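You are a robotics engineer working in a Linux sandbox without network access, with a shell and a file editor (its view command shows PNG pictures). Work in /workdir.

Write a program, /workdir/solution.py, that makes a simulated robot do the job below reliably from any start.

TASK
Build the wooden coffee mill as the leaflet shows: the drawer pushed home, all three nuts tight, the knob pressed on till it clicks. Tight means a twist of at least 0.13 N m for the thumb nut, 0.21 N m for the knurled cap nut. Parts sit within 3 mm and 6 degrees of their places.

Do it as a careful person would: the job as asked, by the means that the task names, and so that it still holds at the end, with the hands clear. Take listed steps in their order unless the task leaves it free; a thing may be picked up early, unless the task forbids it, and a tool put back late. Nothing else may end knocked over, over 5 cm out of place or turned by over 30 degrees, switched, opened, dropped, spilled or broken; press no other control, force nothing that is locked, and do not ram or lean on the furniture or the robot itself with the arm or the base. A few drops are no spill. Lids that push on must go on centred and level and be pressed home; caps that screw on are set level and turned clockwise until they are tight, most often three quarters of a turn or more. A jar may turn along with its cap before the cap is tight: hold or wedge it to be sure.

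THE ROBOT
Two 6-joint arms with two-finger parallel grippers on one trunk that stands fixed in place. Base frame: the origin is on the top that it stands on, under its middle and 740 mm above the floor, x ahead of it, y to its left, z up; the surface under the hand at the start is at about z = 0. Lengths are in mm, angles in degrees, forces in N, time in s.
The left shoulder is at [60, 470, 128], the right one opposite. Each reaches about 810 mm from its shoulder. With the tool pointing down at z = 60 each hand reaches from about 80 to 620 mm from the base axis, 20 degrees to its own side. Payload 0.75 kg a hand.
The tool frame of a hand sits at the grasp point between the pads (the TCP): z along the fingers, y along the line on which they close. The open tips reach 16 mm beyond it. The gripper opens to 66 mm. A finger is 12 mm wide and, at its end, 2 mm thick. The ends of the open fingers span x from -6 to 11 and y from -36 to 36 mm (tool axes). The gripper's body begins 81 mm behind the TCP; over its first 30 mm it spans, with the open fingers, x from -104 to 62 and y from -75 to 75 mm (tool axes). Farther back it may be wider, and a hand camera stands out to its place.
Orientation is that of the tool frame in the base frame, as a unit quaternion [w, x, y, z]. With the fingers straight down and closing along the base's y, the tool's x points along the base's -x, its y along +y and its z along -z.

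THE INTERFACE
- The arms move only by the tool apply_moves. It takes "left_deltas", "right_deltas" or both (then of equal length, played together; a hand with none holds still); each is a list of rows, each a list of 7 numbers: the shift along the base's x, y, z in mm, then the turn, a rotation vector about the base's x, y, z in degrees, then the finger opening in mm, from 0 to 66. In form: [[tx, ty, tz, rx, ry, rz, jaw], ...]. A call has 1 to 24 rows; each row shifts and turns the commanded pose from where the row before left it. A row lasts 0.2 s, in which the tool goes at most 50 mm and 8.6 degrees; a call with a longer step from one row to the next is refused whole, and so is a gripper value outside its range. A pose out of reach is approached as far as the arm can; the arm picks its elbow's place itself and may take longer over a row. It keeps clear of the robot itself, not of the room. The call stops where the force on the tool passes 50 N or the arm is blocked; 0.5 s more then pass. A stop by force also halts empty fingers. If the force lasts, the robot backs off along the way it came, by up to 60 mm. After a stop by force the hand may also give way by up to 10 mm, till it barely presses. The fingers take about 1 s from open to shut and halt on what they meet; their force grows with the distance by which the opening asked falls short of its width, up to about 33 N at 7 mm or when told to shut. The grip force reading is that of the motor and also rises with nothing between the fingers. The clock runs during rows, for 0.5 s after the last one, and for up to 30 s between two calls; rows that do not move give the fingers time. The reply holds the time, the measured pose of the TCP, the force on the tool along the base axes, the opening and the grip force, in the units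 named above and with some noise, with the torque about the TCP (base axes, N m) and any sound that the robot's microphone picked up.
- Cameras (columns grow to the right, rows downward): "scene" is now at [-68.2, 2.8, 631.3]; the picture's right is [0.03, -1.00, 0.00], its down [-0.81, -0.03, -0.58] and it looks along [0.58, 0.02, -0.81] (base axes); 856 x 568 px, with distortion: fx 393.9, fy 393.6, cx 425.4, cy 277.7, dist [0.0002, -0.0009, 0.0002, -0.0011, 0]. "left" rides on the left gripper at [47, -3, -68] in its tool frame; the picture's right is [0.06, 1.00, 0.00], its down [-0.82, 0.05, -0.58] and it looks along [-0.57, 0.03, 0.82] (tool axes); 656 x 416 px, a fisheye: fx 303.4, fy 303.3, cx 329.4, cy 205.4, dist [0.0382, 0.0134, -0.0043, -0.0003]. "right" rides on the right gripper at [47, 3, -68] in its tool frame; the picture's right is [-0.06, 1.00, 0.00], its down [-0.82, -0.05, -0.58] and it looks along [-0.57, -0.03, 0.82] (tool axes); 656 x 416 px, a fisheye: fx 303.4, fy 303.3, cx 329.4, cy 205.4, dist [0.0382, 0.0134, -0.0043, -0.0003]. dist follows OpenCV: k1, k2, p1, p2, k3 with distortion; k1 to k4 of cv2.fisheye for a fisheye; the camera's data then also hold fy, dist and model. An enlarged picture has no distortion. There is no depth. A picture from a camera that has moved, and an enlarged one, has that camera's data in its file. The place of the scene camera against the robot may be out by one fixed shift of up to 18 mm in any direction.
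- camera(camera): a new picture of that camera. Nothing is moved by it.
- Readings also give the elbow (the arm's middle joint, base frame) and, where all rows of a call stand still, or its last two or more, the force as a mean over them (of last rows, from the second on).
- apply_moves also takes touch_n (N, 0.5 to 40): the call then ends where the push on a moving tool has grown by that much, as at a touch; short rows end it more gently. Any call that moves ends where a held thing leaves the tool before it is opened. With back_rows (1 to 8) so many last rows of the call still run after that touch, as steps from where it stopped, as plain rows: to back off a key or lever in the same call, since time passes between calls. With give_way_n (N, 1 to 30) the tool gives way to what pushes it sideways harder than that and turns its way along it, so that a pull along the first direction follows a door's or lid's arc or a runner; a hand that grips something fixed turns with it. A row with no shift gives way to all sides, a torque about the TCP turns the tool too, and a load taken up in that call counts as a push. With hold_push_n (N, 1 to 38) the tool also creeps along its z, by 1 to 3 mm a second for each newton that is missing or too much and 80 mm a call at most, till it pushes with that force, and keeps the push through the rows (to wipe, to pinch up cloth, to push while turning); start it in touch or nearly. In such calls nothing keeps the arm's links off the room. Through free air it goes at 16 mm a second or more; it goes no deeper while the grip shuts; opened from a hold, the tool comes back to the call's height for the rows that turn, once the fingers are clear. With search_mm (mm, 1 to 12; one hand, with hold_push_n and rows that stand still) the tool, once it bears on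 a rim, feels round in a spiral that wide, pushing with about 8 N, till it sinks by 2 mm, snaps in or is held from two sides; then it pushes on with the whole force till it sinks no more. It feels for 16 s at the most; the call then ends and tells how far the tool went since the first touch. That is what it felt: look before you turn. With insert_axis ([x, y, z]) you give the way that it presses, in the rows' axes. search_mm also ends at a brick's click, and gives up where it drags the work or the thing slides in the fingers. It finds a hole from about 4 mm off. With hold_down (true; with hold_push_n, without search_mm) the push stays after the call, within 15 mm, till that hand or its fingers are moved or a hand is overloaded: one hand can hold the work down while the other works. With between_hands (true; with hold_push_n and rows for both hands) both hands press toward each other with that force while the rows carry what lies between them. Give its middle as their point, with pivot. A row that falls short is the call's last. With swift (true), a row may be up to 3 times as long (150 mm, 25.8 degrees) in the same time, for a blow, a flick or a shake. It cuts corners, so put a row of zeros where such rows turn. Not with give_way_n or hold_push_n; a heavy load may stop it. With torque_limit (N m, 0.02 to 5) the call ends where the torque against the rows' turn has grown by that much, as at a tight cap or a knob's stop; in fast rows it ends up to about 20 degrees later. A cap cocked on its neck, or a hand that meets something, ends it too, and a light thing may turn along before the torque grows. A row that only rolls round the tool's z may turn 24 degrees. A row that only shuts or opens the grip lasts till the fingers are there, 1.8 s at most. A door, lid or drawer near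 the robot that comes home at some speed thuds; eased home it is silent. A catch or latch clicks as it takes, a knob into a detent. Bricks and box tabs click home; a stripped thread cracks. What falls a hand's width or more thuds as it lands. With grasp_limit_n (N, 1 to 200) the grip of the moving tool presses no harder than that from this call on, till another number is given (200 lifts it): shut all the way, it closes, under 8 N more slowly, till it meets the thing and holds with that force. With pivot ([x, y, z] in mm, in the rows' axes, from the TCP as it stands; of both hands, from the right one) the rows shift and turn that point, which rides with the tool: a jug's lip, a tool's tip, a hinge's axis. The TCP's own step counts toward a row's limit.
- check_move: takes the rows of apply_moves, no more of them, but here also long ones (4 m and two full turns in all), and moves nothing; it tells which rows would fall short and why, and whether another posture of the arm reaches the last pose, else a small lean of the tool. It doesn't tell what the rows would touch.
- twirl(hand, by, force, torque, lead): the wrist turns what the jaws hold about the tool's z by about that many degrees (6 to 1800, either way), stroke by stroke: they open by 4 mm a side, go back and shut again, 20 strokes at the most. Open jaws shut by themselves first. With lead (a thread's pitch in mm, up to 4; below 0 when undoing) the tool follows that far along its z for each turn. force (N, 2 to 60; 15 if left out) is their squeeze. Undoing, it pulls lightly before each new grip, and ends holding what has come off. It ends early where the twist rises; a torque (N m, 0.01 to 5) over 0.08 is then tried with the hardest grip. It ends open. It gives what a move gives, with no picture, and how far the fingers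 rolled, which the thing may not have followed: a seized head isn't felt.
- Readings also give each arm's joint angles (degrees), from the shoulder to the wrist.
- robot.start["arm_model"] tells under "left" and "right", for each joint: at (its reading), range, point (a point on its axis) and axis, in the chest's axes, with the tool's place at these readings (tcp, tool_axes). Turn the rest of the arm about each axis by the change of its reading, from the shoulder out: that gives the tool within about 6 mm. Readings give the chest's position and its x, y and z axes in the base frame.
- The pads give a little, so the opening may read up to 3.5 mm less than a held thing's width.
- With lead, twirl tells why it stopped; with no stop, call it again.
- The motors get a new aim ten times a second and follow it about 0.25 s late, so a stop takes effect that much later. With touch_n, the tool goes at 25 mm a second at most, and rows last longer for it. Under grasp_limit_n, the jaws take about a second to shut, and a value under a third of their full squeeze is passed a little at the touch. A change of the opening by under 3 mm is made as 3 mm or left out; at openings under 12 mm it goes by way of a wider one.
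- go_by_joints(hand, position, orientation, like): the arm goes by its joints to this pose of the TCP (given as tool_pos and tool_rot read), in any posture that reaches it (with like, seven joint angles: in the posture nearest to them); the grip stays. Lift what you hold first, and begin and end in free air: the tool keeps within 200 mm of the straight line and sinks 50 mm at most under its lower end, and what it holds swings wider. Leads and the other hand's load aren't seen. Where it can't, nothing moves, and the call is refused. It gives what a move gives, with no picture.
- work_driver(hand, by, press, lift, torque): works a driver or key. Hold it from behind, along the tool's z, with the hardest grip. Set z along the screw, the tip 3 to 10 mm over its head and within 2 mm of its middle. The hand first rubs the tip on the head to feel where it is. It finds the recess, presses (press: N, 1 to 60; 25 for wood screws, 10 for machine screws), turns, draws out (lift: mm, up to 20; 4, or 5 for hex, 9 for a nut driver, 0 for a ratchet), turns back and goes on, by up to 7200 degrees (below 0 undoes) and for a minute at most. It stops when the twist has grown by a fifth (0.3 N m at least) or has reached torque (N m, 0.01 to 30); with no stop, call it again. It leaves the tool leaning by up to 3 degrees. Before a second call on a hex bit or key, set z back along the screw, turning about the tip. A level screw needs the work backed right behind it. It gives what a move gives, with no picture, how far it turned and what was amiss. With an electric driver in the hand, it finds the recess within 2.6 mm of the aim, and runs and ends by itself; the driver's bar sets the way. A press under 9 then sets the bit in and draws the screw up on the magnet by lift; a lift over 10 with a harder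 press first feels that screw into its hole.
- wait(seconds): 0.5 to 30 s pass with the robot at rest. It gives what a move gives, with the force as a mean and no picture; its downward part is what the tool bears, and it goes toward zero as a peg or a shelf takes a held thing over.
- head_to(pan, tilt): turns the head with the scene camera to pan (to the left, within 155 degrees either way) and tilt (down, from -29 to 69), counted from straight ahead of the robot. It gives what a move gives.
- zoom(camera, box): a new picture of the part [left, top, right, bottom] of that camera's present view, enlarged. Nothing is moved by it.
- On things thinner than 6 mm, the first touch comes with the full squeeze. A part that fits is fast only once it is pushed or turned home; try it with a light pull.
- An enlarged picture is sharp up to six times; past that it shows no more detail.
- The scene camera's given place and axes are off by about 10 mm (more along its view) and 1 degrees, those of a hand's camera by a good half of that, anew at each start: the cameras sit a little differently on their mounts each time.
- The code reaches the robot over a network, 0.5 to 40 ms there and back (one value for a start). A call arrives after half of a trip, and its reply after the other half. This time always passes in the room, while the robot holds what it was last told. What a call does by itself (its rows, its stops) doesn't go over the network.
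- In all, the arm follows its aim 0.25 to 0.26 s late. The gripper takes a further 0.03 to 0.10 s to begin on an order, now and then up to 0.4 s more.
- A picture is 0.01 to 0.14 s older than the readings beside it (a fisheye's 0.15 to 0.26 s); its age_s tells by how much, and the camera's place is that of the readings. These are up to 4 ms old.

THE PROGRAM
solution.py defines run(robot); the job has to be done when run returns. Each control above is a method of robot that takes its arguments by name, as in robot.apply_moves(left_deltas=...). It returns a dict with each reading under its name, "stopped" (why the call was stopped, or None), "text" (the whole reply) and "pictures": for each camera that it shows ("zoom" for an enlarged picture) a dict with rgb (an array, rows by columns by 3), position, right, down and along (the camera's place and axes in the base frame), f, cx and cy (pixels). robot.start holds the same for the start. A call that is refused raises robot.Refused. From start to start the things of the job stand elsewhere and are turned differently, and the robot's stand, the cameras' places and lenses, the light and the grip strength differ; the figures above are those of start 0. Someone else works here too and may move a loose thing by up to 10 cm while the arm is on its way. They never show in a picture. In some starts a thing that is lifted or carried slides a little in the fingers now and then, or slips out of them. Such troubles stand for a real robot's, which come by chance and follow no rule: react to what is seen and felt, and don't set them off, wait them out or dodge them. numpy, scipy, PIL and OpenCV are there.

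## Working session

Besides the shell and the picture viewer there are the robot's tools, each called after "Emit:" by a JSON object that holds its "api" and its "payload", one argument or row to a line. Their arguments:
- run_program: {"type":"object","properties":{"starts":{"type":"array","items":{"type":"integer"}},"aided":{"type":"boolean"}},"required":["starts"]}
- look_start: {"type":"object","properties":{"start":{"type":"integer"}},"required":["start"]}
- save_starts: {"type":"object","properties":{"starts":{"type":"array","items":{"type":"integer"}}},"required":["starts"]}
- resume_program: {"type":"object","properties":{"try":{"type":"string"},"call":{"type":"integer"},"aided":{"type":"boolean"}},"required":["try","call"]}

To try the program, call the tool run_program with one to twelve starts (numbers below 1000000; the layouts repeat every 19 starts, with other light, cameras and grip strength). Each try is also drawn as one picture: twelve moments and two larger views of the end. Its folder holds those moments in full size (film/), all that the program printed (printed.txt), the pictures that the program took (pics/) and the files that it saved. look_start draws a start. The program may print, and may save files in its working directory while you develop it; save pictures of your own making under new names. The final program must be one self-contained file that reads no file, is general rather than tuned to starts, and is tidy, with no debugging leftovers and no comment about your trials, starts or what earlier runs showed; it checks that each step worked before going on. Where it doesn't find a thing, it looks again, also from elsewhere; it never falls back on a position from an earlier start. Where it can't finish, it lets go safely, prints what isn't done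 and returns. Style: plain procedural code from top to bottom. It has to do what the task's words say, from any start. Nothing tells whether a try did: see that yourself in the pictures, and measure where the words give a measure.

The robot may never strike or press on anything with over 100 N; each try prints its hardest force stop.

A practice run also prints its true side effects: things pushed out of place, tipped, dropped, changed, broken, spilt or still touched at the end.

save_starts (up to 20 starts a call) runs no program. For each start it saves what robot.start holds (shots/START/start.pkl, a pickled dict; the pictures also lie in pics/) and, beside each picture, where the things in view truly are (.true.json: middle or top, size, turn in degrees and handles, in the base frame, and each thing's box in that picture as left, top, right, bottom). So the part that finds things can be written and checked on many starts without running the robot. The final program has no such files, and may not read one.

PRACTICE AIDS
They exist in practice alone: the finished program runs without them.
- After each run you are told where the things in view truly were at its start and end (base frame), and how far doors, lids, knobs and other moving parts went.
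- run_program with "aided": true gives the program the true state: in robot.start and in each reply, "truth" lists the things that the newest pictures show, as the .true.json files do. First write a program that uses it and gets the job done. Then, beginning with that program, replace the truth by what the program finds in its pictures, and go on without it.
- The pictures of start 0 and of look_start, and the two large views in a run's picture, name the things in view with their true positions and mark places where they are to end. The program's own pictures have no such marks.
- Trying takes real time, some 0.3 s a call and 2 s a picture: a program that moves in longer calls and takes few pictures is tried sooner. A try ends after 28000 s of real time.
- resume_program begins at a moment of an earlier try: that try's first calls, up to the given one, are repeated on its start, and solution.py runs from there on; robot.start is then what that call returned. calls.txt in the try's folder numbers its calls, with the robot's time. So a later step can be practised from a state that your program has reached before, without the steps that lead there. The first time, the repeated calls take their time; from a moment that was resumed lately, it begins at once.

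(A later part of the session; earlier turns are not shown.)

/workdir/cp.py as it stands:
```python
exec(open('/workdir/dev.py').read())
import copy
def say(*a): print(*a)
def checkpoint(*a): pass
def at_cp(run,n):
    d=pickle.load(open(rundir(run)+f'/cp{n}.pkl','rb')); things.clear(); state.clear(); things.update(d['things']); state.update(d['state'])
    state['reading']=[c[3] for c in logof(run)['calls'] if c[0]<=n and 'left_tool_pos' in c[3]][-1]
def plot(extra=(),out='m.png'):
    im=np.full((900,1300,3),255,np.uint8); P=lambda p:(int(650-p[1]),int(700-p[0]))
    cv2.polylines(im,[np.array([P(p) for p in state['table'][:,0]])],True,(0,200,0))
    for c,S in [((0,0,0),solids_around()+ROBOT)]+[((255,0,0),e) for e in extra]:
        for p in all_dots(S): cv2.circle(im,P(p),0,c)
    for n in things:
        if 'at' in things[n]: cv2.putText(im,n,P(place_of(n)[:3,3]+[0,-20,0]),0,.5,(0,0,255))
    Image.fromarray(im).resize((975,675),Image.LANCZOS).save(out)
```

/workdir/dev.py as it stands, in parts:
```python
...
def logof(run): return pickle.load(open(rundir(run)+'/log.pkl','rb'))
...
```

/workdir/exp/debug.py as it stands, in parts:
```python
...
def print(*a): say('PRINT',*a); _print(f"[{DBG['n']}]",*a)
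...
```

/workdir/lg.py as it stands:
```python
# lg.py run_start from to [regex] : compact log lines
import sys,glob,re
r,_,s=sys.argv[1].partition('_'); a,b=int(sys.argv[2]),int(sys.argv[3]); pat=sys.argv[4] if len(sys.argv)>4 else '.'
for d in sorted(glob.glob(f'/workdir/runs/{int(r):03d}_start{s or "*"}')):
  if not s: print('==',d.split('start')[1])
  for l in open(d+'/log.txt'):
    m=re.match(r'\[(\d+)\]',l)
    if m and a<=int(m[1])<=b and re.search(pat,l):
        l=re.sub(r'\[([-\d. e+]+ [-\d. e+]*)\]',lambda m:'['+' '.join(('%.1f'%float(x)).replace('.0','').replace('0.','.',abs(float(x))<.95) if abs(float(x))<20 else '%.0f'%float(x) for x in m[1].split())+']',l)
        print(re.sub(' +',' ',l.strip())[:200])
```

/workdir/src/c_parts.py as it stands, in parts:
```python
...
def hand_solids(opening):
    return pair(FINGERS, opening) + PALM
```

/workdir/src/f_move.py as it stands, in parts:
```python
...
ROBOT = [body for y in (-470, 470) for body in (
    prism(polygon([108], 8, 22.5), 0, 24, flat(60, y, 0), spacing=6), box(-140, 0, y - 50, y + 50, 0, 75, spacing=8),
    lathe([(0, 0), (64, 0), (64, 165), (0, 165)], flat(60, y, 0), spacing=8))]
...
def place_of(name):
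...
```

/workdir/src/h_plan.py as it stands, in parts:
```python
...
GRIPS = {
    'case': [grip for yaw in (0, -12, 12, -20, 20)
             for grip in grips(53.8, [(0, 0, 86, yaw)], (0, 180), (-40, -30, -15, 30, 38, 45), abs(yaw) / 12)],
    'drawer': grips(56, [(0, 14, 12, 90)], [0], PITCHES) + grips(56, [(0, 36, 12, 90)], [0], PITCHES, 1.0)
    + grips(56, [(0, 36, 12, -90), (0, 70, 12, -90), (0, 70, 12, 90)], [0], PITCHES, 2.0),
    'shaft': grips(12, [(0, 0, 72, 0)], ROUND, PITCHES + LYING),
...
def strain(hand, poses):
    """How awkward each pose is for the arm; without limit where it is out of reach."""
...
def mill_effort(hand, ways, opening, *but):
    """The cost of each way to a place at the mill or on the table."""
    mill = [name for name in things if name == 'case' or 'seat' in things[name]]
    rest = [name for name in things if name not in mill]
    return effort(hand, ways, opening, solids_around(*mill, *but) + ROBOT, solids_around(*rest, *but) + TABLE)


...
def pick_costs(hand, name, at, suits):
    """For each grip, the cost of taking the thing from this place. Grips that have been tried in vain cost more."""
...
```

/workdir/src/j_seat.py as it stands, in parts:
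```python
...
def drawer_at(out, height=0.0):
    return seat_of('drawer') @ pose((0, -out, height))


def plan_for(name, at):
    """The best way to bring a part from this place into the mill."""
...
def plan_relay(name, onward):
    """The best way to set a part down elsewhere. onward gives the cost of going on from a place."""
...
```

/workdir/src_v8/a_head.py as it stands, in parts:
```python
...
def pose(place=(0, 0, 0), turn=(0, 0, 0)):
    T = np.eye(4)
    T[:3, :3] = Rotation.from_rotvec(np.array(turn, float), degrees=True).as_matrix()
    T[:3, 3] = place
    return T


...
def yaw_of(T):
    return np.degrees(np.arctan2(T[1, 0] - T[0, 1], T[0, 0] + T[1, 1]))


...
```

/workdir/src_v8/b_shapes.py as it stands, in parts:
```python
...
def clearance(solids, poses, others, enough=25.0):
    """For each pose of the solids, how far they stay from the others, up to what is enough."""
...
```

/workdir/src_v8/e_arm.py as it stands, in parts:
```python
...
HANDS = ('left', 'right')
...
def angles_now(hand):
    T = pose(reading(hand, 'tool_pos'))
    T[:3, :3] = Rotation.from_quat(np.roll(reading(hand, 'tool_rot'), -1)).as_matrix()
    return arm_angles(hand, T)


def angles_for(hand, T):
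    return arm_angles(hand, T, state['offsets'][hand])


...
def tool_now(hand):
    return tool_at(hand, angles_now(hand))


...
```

```bash
cd /workdir && python3 lg.py 32_ 0 400 'slid' | cut -c1-110; python3 lg.py 32_3 92 108 'move|fit|STOP' | cut -c1-120; python3 lg.py 32_5 82 90 'move|fit|STOP' | cut -c1-120; python3 lg.py 32_9 128 143 'move|fit|STOP' | cut -c1-120
```

```text
== 1
[102] slide [195 -30] -55.24484690196397 from [301 -37] -100.24484690196397 2.5846592490382148 ['right']
[122] slid [-.9 1.2 -.6 -.2 0 -.5] pitch 15.0
== 11
[94] slide [180 45] -134.64582809395375 from [219 49] -119.64582809395377 0.6119416562499986 ['left']
[111] slid [2.3 1.7 -.7 .3 .2 .4] pitch 15.0
== 12
[74] slide [195 45] -25.4135969460805 from [253 41] -100.4135969460805 1.8447954255963954 ['left']
[94] slid [1.1 .2 -.5 .3 .2 -6.2] pitch 15.0
== 13
[110] slide [300 -135] -113.37644758047722 from [347 -135] -98.37644758047722 0.5872033470947371 ['right']
[130] slid [6.2 -2.5 -1.2 -.4 -.2 .1] pitch 15.0
[130] slide [306 -138] -113.25917550280944 from [306 -138] -113.25917550280944 0.5964836467441903 ['right']
[145] slid [.1 .2 -1.3 -.3 -.2 -.1] pitch 15.0
[145] slide [306 -137] -113.32966763218906 from [306 -137] -113.32966763218906 0.594266222983961 ['right']
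[159] slid [-.5 -.2 -1 -.3 -.1 .1] pitch 15.0
[236] slide [306 -137] -113.33329979931659 from [306 -137] -113.33329979931659 0.5944314118730032 ['right']
[251] slid [-0 -.3 -1.4 -.4 -.2 -0] pitch 15.0
[251] slide [306 -138] -113.36845649358337 from [306 -138] -113.36845649358337 0.5967200597460133 ['right']
[266] slid [.1 .3 -1.2 -.3 -.2 0] pitch 15.0
[266] slide [306 -137] -113.34600808672272 from [306 -137] -113.34600808672272 0.5954311946836207 ['right']
[280] slid [-.1 0 -1.1 -.3 -.1 -0] pitch 15.0
== 14
[90] slide [210 60] -0.5330367666399098 from [209 63] -75.53303676663991 0.6209742297846423 ['left']
[110] slid [7.9 -3.4 -.9 .2 .5 -30] pitch 15.0
[110] slide [218 57] -0.9042247219470738 from [218 57] -30.904224721947074 0.6432682215829022 ['left']
[126] slid [1.9 -1.2 -2.2 -0 -.3 -12.2] pitch 15.0
[126] slide [210 60] 1.8409803013743373 from [220 55] -13.159019698625663 0.6301128858105589 ['left']
[141] slid [4.1 .6 -1.2 .3 -0 -5.3] pitch 15.0
[157] slide [214 60] -3.5101299924144023 from [214 60] -3.510129992414402 1.1397551208920649 ['left']
[173] slid [.1 .2 -1.4 .2 -.1 -.1] pitch 15.0
[173] slide [214 60] -3.6630492940158335 from [214 60] -3.6630492940158335 1.1434976390486526 ['left']
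[187] slid [-.5 .5 -1 .3 0 .1] pitch 15.0
[187] slide [214 61] -3.6010201492803433 from [214 61] -3.6010201492803433 1.1380966752834296 ['left']
[201] slid [.1 -.6 -1 .1 0 -0] pitch 15.0
[214] slide [214 60] -3.7785764679670923 from [214 60] -3.7785764679670923 2.649354764077911 ['left']
[229] slid [-.1 .4 -1.3 .3 -0 .1] pitch 15.000000000000028
[229] slide [214 61] -3.641567452077156 from [214 61] -3.641567452077156 2.635729495821609 ['left']
[242] slid [-.7 .5 -1 .3 .1 0] pitch 15.000000000000028
[242] slide [213 61] -3.639422580466151 from [213 61] -3.639422580466151 2.6390643140398296 ['left']
[256] slid [.2 0 -1.1 .3 0 -0] pitch 15.000000000000028
[267] slide [214 61] -3.819999659356278 from [214 61] -3.819999659356278 3.1544151688649054 ['right']
[282] slid [.1 -.7 -1.1 .2 -0 .1] pitch 15.000000000000028
[282] slide [214 60] -3.7600677331097945 from [214 60] -3.7600677331097954 3.054939287683781 ['right']
[299] slid [-.2 .4 -.7 .3 .1 .2] pitch 15.000000000000028
[310] slide [214 60] -3.7394256654461113 from [214 60] -3.7394256654461113 3.6335262835202013 ['left']
[326] slid [-.2 1.1 -1.2 .2 -0 -.3] pitch 15.000000000000028
[326] slide [213 61] -4.029310932763066 from [213 61] -4.029310932763066 3.665584974533855 ['left']
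[340] slid [.2 -.3 -1.2 .2 -0 .1] pitch 15.000000000000028
[340] slide [214 61] -3.952074443898804 from [214 61] -3.9520744438988036 3.657548532586256 ['left']
[354] slid [-.1 -.4 -1.2 .2 -0 -.1] pitch 15.000000000000028
[367] slide [213 61] -4.018187893018782 from [213 61] -4.018187893018782 4.642688435900255 ['left']
[383] slid [-.7 .1 -.4 .3 .1 .2] pitch 15.000000000000028
== 3
[89] slide [225 60] 0.34340679623863934 from [256 25] -89.65659320376136 2.1262179137136226 ['left']
[109] slide [225 45] 4.3339354640527725 from [261 37] 94.33393546405277 2.1528453078970795 ['right']
[132] slid [1.4 .2 -.6 .2 -.2 .1] pitch 15.0
== 4
[92] slide [210 -45] -63.773810130495924 from [285 97] -108.77381013049592 3.1312476481478093 ['left']
[120] slid [22 35 -.7 -.3 .1 -11.1] pitch 15.0
[120] slide [195 -45] -59.8504130005282 from [232 -10] -74.85041300052819 2.019454173486363 ['right']
[136] slid [1.2 .7 -.7 -0 0 -1.4] pitch 15.0
== 5
[74] slide [210 45] -2.1467769847776452 from [250 23] -92.14677698477765 2.1325380111779335 ['left']
[94] slide [165 30] -150.12726779362694 from [234 5.9] -150.12726779362694 0.7471226042450649 ['left']
[111] slid [-.4 .8 -.5 .2 .2 .4] pitch 15.0
== 6
[83] slide [240 60] -9.628554654592122 from [303 77] -99.62855465459212 0.8373856289363819 ['left']
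[103] slid [3.4 -.3 -.7 .5 -.1 -10.6] pitch 15.0
== 7
[63] slide [255 -60] -68.61322611886642 from [346 -44] -98.61322611886642 2.4923499988246256 ['right']
[81] slid [-1 1.5 -1.4 -.4 -.1 -.4] pitch 15.0
[81] slide [254 -59] -68.97326030465676 from [254 -59] -68.97326030465675 0.6342811639444109 ['right']
[97] slid [.3 .1 -1.8 -.4 -.1 0] pitch 15.0
[97] slide [254 -58] -68.93272144050219 from [254 -58] -68.93272144050219 0.632241492350208 ['right']
[112] slid [-.3 .2 -1.5 -.4 -.1 -.1] pitch 15.0
[131] slide [254 -58] -68.88830023308327 from [254 -58] -68.88830023308327 0.6303731960130372 ['right']
[145] slid [-0 -.4 -1.4 -.3 -.1 -.1] pitch 15.0
[145] slide [254 -58] -68.97879104298363 from [254 -58] -68.97879104298363 0.6310359348421033 ['right']
[159] slid [.1 .1 -1.4 -.4 -.1 -0] pitch 15.0
[159] slide [254 -58] -68.98430277110181 from [254 -58] -68.98430277110181 0.6372156549969532 ['right']
[174] slid [-.3 -.6 -1.7 -.5 -.1 .1] pitch 15.0
== 8
[166] slide [90 165] 78.8323623970074 from [7.9 131] 93.8323623970074 1.68234415152265 ['left']
[189] slid [.8 1.3 -1 .3 -0 12.1] pitch 15.000000000000028
[189] slide [91 166] 90.89991687202607 from [91 166] 90.89991687202608 0.5960478105031848 ['left']
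[203] slid [-.1 .1 -1.3 .3 -.1 .1] pitch 15.0
[203] slide [91 166] 91.00193445692821 from [91 166] 91.00193445692821 0.5992806909191056 ['left']
[217] slid [-.3 .2 -1.1 .3 .1 -.2] pitch 15.0
== 9
[118] slide [180 -30] 81.23624793046707 from [390 55] 171.23624793046707 2.6995182735127363 ['left']
[151] slide [150 -30] 88.5256076542865 from [289 -97] 88.5256076542865 0.6001683136305369 ['right']
[173] slid [-.3 -1.1 -1.9 -.3 -.3 -.1] pitch 15.0
[173] slide [150 -31] 88.38394821207133 from [150 -31] 88.38394821207133 0.8820473307572281 ['right']
[187] slid [-.1 .2 -1.8 -.2 -.2 .2] pitch 15.0
[187] slide [150 -31] 88.61050535484273 from [150 -31] 88.61050535484274 0.87211647984265 ['right']
[201] slid [.2 .1 -1.6 -.2 -.2 -.1] pitch 15.0
[92] fit case share 0.39 moved [-.4 .7 -.9 -.2 -.1 -.2] 1.0s
[93] move left 4 cmd [.7 -8.8 -36] got [.9 -7.9 -36] at [256 37 123] F [2 -1.4 4.4] gap 66.0
[94] fit case share 0.37 moved [.5 -.8 .3 -.2 -.2 .1] 0.8s
[95] move left 5 cmd [-.5 -4.1 -11.3] got [-.3 -3.6 -11] at [255 33 112] F [.8 -1.7 4.3] gap 66.0
[96] move left 5 cmd [.5 -2.1 -7.5] got [-.6 -3 -7.5] at [255 30 105] F [2.1 -1 4.6] gap 66.0
[97] move left 4 cmd [.8 -.3 -2.9] got [.2 .1 -2.5] at [255 31 102] F [.2 .4 4.1] gap 66.0
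[98] move left 3 cmd [0 0 0] got [-0 -0 -1.3] at [255 31 101] F [0 1.3 4.8] gap 52.0 {'grasp_limit_n': 200}
[99] move left 4 cmd [-6.3 4.4 11.1] got [-6.5 3.5 -.8] at [249 34 100] F [6.4 -12.6 -2.4] gap 52.0
[101] STOPPED apply_moves stopped in row 8 (left hand): the held thing left the tool; the commanded pose is now the meas
[104] move left 3 cmd [0 0 0] got [.1 .1 -.1] at [239 33 110] F [-1 3.2 -1.5] gap 10.0
[105] move left 8 cmd [-7.5 13 58] got [-6.4 14.3 50] at [233 48 160] F [-.6 .4 -7.3] gap 10.0
[106] move left 19 cmd [85 424 55] got [87 420 70] at [320 468 230] F [7.5 .3 2.5] gap 10.0
[107] move right 16 cmd [-113 391 -7.7] got [-111 389 -12.2] at [208 -80 218] F [-4.1 -8.6 -2.5] gap 21.1
[108] move right 3 cmd [0 0 0] got [.4 .4 1] at [208 -80 219] F [-4.2 -8.9 -5.2] gap 66.0
[82] move left 4 cmd [-1.4 -1.7 -2.8] got [-.9 -1.6 -3.5] at [249 28 101] F [-.1 1.2 3.8] gap 66.0
[83] move left 3 cmd [0 0 0] got [.1 .3 -.9] at [250 28 100] F [-3.9 7.8 1.9] gap 52.1 {'grasp_limit_n': 200}
[84] move left 4 cmd [-7.5 2.1 11.8] got [-6.1 3.6 -1.7] at [243 32 98] F [6.2 -12.3 -2.5] gap 52.4
[86] move left 51 cmd [-7.9 2.4 -.3] got [-2.6 .8 -0] at [241 33 98] F [.2 1.9 -1.9] gap 52.7
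[87] STOPPED apply_moves stopped in row 16 (left hand): the held thing left the tool; the commanded pose is now the meas
[90] move left 3 cmd [0 0 0] got [-0 .1 0] at [240 33 106] F [1.6 -3.3 .4] gap 14.6
[128] move left 3 cmd [0 0 0] got [-.1 -0 -0] at [384 56 101] F [-2.7 2.8 2.3] gap 52.0 {'grasp_limit_n': 200}
[129] move left 6 cmd [-25 -11.1 14.5] got [-13.9 -2.2 -.3] at [370 54 100] F [11 -12.6 -2] gap 52.0
[130] move left 7 cmd [-24 -9.1 -.3] got [-23 -9.7 -1.1] at [347 44 99] F [6.3 -8.2 -4.7] gap 52.0
[131] move left 7 cmd [-24 -9 -.2] got [-23 -9.2 -1.1] at [324 35 98] F [9.4 -13.3 -2.9] gap 52.2
[132] move left 6 cmd [-23 -9.1 -.1] got [-25 -11.1 -1] at [299 24 97] F [8 -14.1 -2.8] gap 52.2
[133] move left 7 cmd [-23 -9.1 -0] got [-23 -9.9 .1] at [275 14 97] F [6.8 -9.7 -6.4] gap 52.2
[135] move left 53 cmd [-23 -9.1 0] got [-5.9 -2.3 -.1] at [269 11.7 97] F [-2.1 5.4 -4.7] gap 52.0
[138] STOPPED apply_moves stopped in row 5 (left hand): the held thing left the tool; the commanded pose is now the meas
[141] move left 3 cmd [0 0 0] got [-.3 -.1 0] at [282 19.2 108] F [.3 -2.3 -.4] gap 10.0
[142] move left 8 cmd [-10.1 12.7 59] got [-8.1 12.1 50] at [274 31 158] F [1.1 -2.5 -6.2] gap 10.0
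```

```bash
cd /workdir && python3 lg.py 32_14 201 210 'move|TEXT|=====' | cut -c1-250; python3 lg.py 32_ 0 2000 'at its end' | cut -c1-150 | grep -B1 end; cat > t.py <<'EOF'
exec(open('cp.py').read())
for run,n in(('32_5',111),('32_6',103)):
    at_cp(run,n); print(run,place_of('case')[:2,3],yaw_of(place_of('case')))
    outward=-place_of('case')[:3,1]; backs=[0 * Z, 35 * outward, 70 * outward, 75 * outward + 25 * Z]
    for h in HANDS:
        tools=np.array([g[0] for g in GRIPS['drawer'] if g[0][1,0]<0]); ends=drawer_at(32)@tools
        ways=np.stack([pose(b)@ends for b in backs],1)
        print(h,'strain',strain(h,ways).max(1)[:6],'eff',mill_effort(h,ways,64,'drawer')[:6], 'pick',pick_costs(h,'drawer',place_of('drawer'),lambda g:True).reshape(-1,6).min(1))
at_cp('32_14',208); T=tool_now('right'); print(T[:3,3],angles_now('right'),[clearance(hand_solids(66),T[None],[b],200.)[0].round() for b in ROBOT])
p=plan_relay('drawer',lambda at:plan_for('drawer',at)[0]); G=place_of('drawer')@p[2]@pose(-60*Z); print(p[:2],G[:3,3],angles_for('right',G),[clearance(hand_solids(66),G[None],[b],200.)[0].round() for b in ROBOT])
EOF
python3 t.py
```

```text
[201] fit mix share 0.27 moved [.1 -1.6 -1.1 .1 0 .2] 1.8s
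[201] fit mix share 0.27 moved [.1 -1.6 -1 .1 0 .2] 1.7s
[201] ===== drawer 4.747856046366874 right pitch 30.0
[202] move left 14 cmd [124 349 2.5] got [128 342 7.7] at [321 470 230] F [7.3 -.7 2.8] gap 65.9
[203] TEXT right hand out of reach, approached as far as the arm can: row 17 (row 17: the arm would meet the robot's body; short by 12.0 mm and 1.0 degrees)
[204] move right 21 cmd [-394 353 -161] got [-294 362 -107] at [26 -107 120] F [-.1 3 -.4] gap 65.9
[205] TEXT right hand out of reach, approached as far as the arm can: row 2 (row 2: the arm would meet the robot's body; short by 32.0 mm and 2.0 degrees)
[206] move right 6 cmd [-90 -10.1 -48] got [-.1 0 -0] at [26 -107 120] F [-1.3 2.8 -.5] gap 65.9
[207] TEXT right hand out of reach, approached as far as the arm can: row 2 (row 2: the arm would meet the robot's body; short by 31.0 mm and 2.0 degrees)
[208] move right 6 cmd [-90 -10.1 -48] got [-.1 .1 -0] at [26 -107 120] F [.2 1.9 -.5] gap 65.9
[209] move right 19 cmd [305 -363 112] got [297 -364 110] at [322 -471 230] F [7.7 -.4 5.4] gap 65.9
[210] move left 14 cmd [-123 -356 -4.4] got [-127 -345 -9] at [194 125 222] F [-2.5 7.7 -3.4] gap 65.9
== 4
[108] TEXT left hand out of reach, approached as far as the arm can: row 1 (row 1: joint 6 at its end (1 is at the shoulder); short by 3.0 mm and 1.0 
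[110] TEXT left hand out of reach, approached as far as the arm can: row 2 (row 2: joint 6 at its end (1 is at the shoulder); short by 6.0 mm and 2.0 
[112] TEXT left hand out of reach, approached as far as the arm can: row 1 (row 1: joint 6 at its end (1 is at the shoulder); short by 5.0 mm and 1.0 
== 5
[85] TEXT left hand out of reach, approached as far as the arm can: row 2 (row 2: joint 6 at its end (1 is at the shoulder); short by 4.0 mm and 4.0 d
--
== 9
[134] TEXT left hand out of reach, approached as far as the arm can: row 2 (row 2: joint 6 at its end (1 is at the shoulder); short by 3.0 mm and 3.0 
[138] TEXT left hand out of reach, approached as far as the arm can: row 5 (row 5: joint 6 at its end (1 is at the shoulder); short by 1.0 mm and 5.0 
32_5 [164.62  30.8 ] -149.75860295828025
left strain [0.   0.3  0.28 1.17 2.03  inf] eff [ inf  inf  inf  inf 2.03  inf] pick [inf inf inf inf inf]
right strain [ inf  inf  inf 1.98  inf  inf] eff [inf inf inf inf inf inf] pick [1.1  1.99 2.   2.   2.82]
32_6 [243.43  59.72] -20.266668904832773
left strain [2.88 1.13  inf 1.65  inf  inf] eff [inf inf inf inf inf inf] pick [inf inf inf inf inf]
right strain [0.   0.27 0.3   inf  inf  inf] eff [inf inf inf inf inf inf] pick [0.   1.   4.05 3.49 2.  ]
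[  25.62 -107.26  120.12] [104.9   25.97  85.14 -16.73  84.06 117.29] [np.float64(200.0), np.float64(200.0), np.float64(200.0), np.float64(200.0), np.float64(200.0), np.float64(200.0), np.float64(36.0), np.float64(-10.0)]
(np.float64(5.289567890228136), 'right') [ -29.29 -120.26   85.2 ] [103.35  18.47  99.15   2.69  60.68 112.44] [np.float64(200.0), np.float64(200.0), np.float64(200.0), np.float64(200.0), np.float64(200.0), np.float64(200.0), np.float64(31.0), np.float64(12.0)]
```

```bash
cd /workdir && for a in "7 118 122" "7 276 279" "9 323 327" "11 339 344" "11 454 458" "4 738 742"; do set -- $a; echo "-- $1"; python3 lg.py 32_$1 $2 $3 'move|STOP' | cut -c1-100; python3 - <<EOF
exec(open('dev.py').read())
L=logof('32_$1')
for c in L['calls']:
    if $2<=c[0]<=$3 and c[3]['stopped']: print('  at',c[3]['left_tool_pos'],c[3]['right_tool_pos'])
EOF
done; sed -n 1,94p src/h_zfind.py | grep -v "^[0-9 ]*$" | cut -c1-150
```

```text
-- 7
[118] move right 5 cmd [-2.9 -1.6 -6.2] got [-2.6 -2.6 -7.4] at [176 -291 30] F [.7 -.5 2.7] gap 66.
[119] move right 3 cmd [-1.6 .8 -1.2] got [-1.1 1.2 -1.1] at [175 -290 29] F [3.7 2.2 2.2] gap 66.0
[120] move right 3 cmd [0 0 0] got [-.8 0 -.4] at [174 -290 29] F [3 1.4 3.9] gap 55.1 {'grasp_limit
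[121] STOPPED apply_moves stopped in row 5 (right hand): the held thing left the tool; the commanded
  at [319.5, 473.4, 219.1] [181.5, -291.0, 46.2]
-- 7
[276] move left 5 cmd [-3.4 -1.1 -5.9] got [-3.5 -1.5 -5.2] at [435 456 29] F [7.5 .8 .2] gap 60.1
[277] move left 3 cmd [0 0 0] got [-0 -.3 -0] at [435 456 29] F [7.7 .1 -.7] gap 45.2 {'grasp_limit_
[278] STOPPED apply_moves stopped in row 5 (left hand): the held thing left the tool; the commanded 
  at [434.7, 455.6, 46.8] [323.0, -470.9, 222.2]
-- 9
[323] move left 3 cmd [0 0 0] got [-.6 -.4 -1.3] at [307 453 26] F [1.4 1.3 .9] gap 43.8 {'grasp_lim
[324] move left 5 cmd [5.3 .1 35] got [.9 .3 29] at [308 454 54] F [1.4 1 -9.1] gap 43.8
[325] fit ring share 0.41 moved [-.4 -1 -.1 -0 -.1 -.6] 0.3s
[326] STOPPED apply_moves stopped in row 9 (left hand): the held thing left the tool; the commanded 
  at [316.5, 450.7, 252.1] [318.6, -473.5, 226.8]
-- 11
[339] fit ring share 0.39 moved [-.1 -0 .2 -.1 .2 -1.4] 0.3s
[339] fit mix share 0.37 moved [-.2 -.7 -.1 0 -.1 0] 0.5s
[340] move left 3 cmd [-.2 -1 23] got [.2 -.8 13.4] at [190 42 134] F [1 -2.3 -7.3] gap 44.0
[341] move left 4 cmd [-.1 1 23] got [-.1 .8 24] at [190 42 158] F [.7 -1.6 -7.5] gap 44.0
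[343] STOPPED apply_moves stopped in row 15 (left hand): the held thing left the tool; the commanded
  at [89.9, 191.4, 42.6] [312.0, -475.5, 218.8]
-- 11
[454] move left 3 cmd [-.2 -1.1 23] got [-.2 -.2 14] at [180 41 135] F [-.1 -1.4 -7.6] gap 44.0
[455] move left 4 cmd [-.1 0.9 23] got [.1 .7 23] at [181 42 158] F [.8 -2.6 -7] gap 44.0
[457] STOPPED apply_moves stopped in row 7 (left hand): the held thing left the tool; the commanded 
  at [75.1, 145.6, 190.5] [311.9, -475.5, 218.9]
-- 4
[738] move left 5 cmd [-1.3 -1.5 -5.9] got [-.3 -2.1 -5] at [332 105 30] F [2 -1 5] gap 60.0
[739] move left 4 cmd [-1 1.1 -2.9] got [-2 .5 -2.8] at [330 105 27] F [.3 -.5 3.1] gap 60.0
[740] move left 3 cmd [0 0 0] got [.2 .4 -.2] at [330 106 27] F [-1.8 2.6 3.1] gap 44.1 {'grasp_limi
[741] STOPPED apply_moves stopped in row 5 (left hand): the held thing left the tool; the commanded 
  at [329.7, 109.1, 47.7] [318.8, -466.6, 221.4]
# ---------------------------------------------------------------- finding things on the table
# A tint is a colour against the table's, in logarithms: how bright, how much redder than green, greener than blue.
BARE, IRON, STEEL = (-0.1, 0, 0), (-1.45, 0.04, 0.04), (-0.35, 0, 0.02)
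TINTS = {'case': IRON, 'drawer': (-0.9, 0.37, 0.43), 'hopper': (-1.2, -0.5, 0.3), 'bridge': IRON, 'crank': IRON,
         'wheel': (-1.2, 1.1, 0.4), 'collar': (-0.8, -0.35, -0.45), 'thumb nut': (-0.7, 0.2, 0.95),
         'knob': (-0.95, 0.3, 0.25), 'ring': STEEL, 'shaft': STEEL, 'block': (-0.2, 0.07, 0.28), 'cap nut': STEEL}
RESTS = {'case': [0], 'drawer': [0, 90, 180, 270], 'hopper': [0, 75, 180], 'bridge': [0], 'crank': [0, 90, 270],
         'knob': [83, 0, 180], 'ring': [0, 90, 180], 'shaft': [0, 96], 'cap nut': [0, 90, 180]}  # tilts; else 0 or 90
PLATES = [box(-185, 185, y - 120, y + 120, 0, 3, spacing=30) for y in (-470, 470)]  # dark, under the arms
PANS = (0, 70, -70, 140, -140)
CELL = 2.5
GRID = np.stack(np.meshgrid(np.arange(-500, 800, CELL), np.arange(-700, 700, CELL), 0.0), -1)[:, :, 0]
# How dark the leaflet is, from 0 to 9, in squares of 15 mm: twenty rows from its top down.
INK = """
"""
def free_pixels(view):
    """Where the picture shows neither the robot nor a thing that is already known."""
    covered = np.zeros(view['rgb'].shape[:2], np.uint8)
    hands = [body for hand in HANDS for body in placed(hand_solids(reading(hand, 'finger_gap')), tool_now(hand))]
    for body in solids_around() + ROBOT + PLATES + hands:
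        dots = all_dots([body])
        dots = dots[carry(inv(view['at']), dots)[:, 2] > 25]
        if len(dots):
            cv2.fillConvexPoly(covered, cv2.convexHull(project(view, dots).astype(np.int32)), 1)
    return cv2.dilate(covered, np.ones((7, 7), np.uint8)) == 0
def on_grid(view, image, height):
    """The image as it would lie on a level at this height; zero where the view doesn't reach."""
    pixels = project(view, GRID + height * Z)
    return sample(image.astype(np.float32), pixels) * in_frame(view, pixels)
def soft(image, width):
    return cv2.GaussianBlur(image, (0, 0), width)
def cells_in(outline):
    mask = np.zeros(GRID.shape[:2], np.uint8)
    return cv2.fillConvexPoly(mask, cv2.convexHull(((outline - GRID[0, 0, :2]) / CELL).astype(np.int32)), 1) > 0
def likeness(tints, tint):
    return np.exp(-0.5 * (((tints - tint) / [0.45, *[0.06 + 0.25 * size(tint[1:])] * 2]) ** 2).sum(-1))
def chart(view):
    """What a view shows of the table: its free pixels, their tints and slopes, and the cells that lie on the table."""
    free = free_pixels(view)
    bare = (on_grid(view, free, 0) > 0.9) & cells_in(state['table'])
    if bare.sum() < 300:
        return None
    logs = np.log(view['rgb'].astype(np.float32) + 12)
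    red, green, blue = np.moveaxis(logs - np.median(sample(logs, project(view, GRID[bare])), 0), -1, 0)
    tints = np.dstack([(red + green + blue) / 3, red - green, green - blue])
    slopes = np.array([cv2.Sobel(soft(logs, 1.0), cv2.CV_32F, dx, 1 - dx) / 8 for dx in (1, 0)])
    slopes /= np.sqrt((slopes ** 2).sum((0, 3)) + 0.05 ** 2)[..., None]
    patches = ndimage.label(on_grid(view, likeness(tints, BARE) * ((slopes ** 2).sum((0, 3)) < 0.3), 0) > 0.3)[0]
    top = bare | np.isin(patches, patches[bare & (patches > 0)])
    top = cells_in(GRID[top, :2]) & (from_shoulders(GRID).min(0) < 660)
    if place_of('leaflet') is not None:
        top &= carry(inv(place_of('leaflet')), GRID)[..., 1] < 80
    return free, tints, slopes, top
def likely_spots(view, kind):
    """Places where the view shows a patch of this kind's tint and size, with edges all round and table beyond."""
    charted, dots = chart(view), all_dots(SHAPES[kind])
    if charted is None:
        return []
    free, tints, slopes, top = charted
    height, width = dots[:, 2].max() / 2, np.ptp(dots, axis=0)[:2].max() / 3 / CELL
    xx, yy, xy = (soft(on_grid(view, (slopes[i] * slopes[j]).sum(-1) * free, height), width)
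                  for i, j in ((0, 0), (1, 1), (0, 1)))
    table, seen = (soft(on_grid(view, image * free, height), 2 * width + 6) for image in (likeness(tints, BARE), 1))
    score = soft(on_grid(view, likeness(tints, TINTS[kind]) * free, height), width) * (table / (seen + 0.05)) ** 2
    score *= np.sqrt(np.abs(xx + yy - 0.9 * np.hypot(xx - yy, 2 * xy))) * (0.15 + 0.85 * top)
    score *= from_shoulders(GRID).min(0) < 740
    peaks = (score == ndimage.maximum_filter(score, int(2 * width) + 9)) & (score > max(0.004, 0.2 * score.max()))
    return sorted(zip(score[peaks], GRID[peaks]), key=lambda peak: -peak[0])[:5]
def rests(kind, spot, tilt):
    """The poses in which a thing of this kind rests at this tilt, with its middle over the spot."""
    T = pose(turn=tilt * (X if kind == 'crank' else -Y))
```

```bash
cd /workdir && ls && wc -l src/* && cat build.sh
```

```text
an1.py
an10.py
an11.py
an12.py
an13.py
an14.py
an15.py
an16.py
an17.py
an18.py
an19.py
an2.py
an20.py
an21.py
an22.py
an23.py
an24.py
an25.py
an26.py
an27.py
an28.py
an29.py
an3.py
an30.py
an31.py
an4.py
an8.py
an9.py
build.sh
chk.py
cp.py
dev.py
dump.py
ed.py
exp
fix1.py
fix2.py
fix3.py
fix4.py
fix5.py
fix6.py
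g1.py
g10.py
g11.py
g12.py
g13.py
g2.py
g3.py
g4.py
g5.py
g6.py
g7.py
g8.py
g9.py
ims0.pkl
ims1.pkl
ims4.pkl
ims5.pkl
k1.py
kin.py
kin5.pkl
leaf.npy
lg.py
lv.py
m.png
m2.png
m3.png
m4.png
mont.py
o1.txt
o2.txt
pics
rel.py
runs
sc.py
shots
sim.py
solution.py
src
src_v4
src_v7
src_v8
start0
t.py
    76 src/a_head.py
   183 src/b_shapes.py
    97 src/c_parts.py
   140 src/d_fit.py
   173 src/e_arm.py
   170 src/f_move.py
   178 src/g_look.py
   126 src/h_plan.py
   121 src/h_spots.py
   244 src/h_zfind.py
   116 src/i_pick.py
   289 src/j_seat.py
   259 src/k_nuts.py
   152 src/l_place.py
  2324 total
#!/bin/bash
# build.sh [extra files] : library + experiment -> solution.py
cd /workdir
python3 - "$@" <<'P'
import sys,glob
fs=[f for f in sorted(glob.glob('src/*.py'))]
open('solution.py','w').write('\n\n\n'.join(open(f).read().strip('\n') for f in fs+sys.argv[1:])+'\n')
P
python3 -c "import ast;ast.parse(open('/workdir/solution.py').read())" && wc -l solution.py
```

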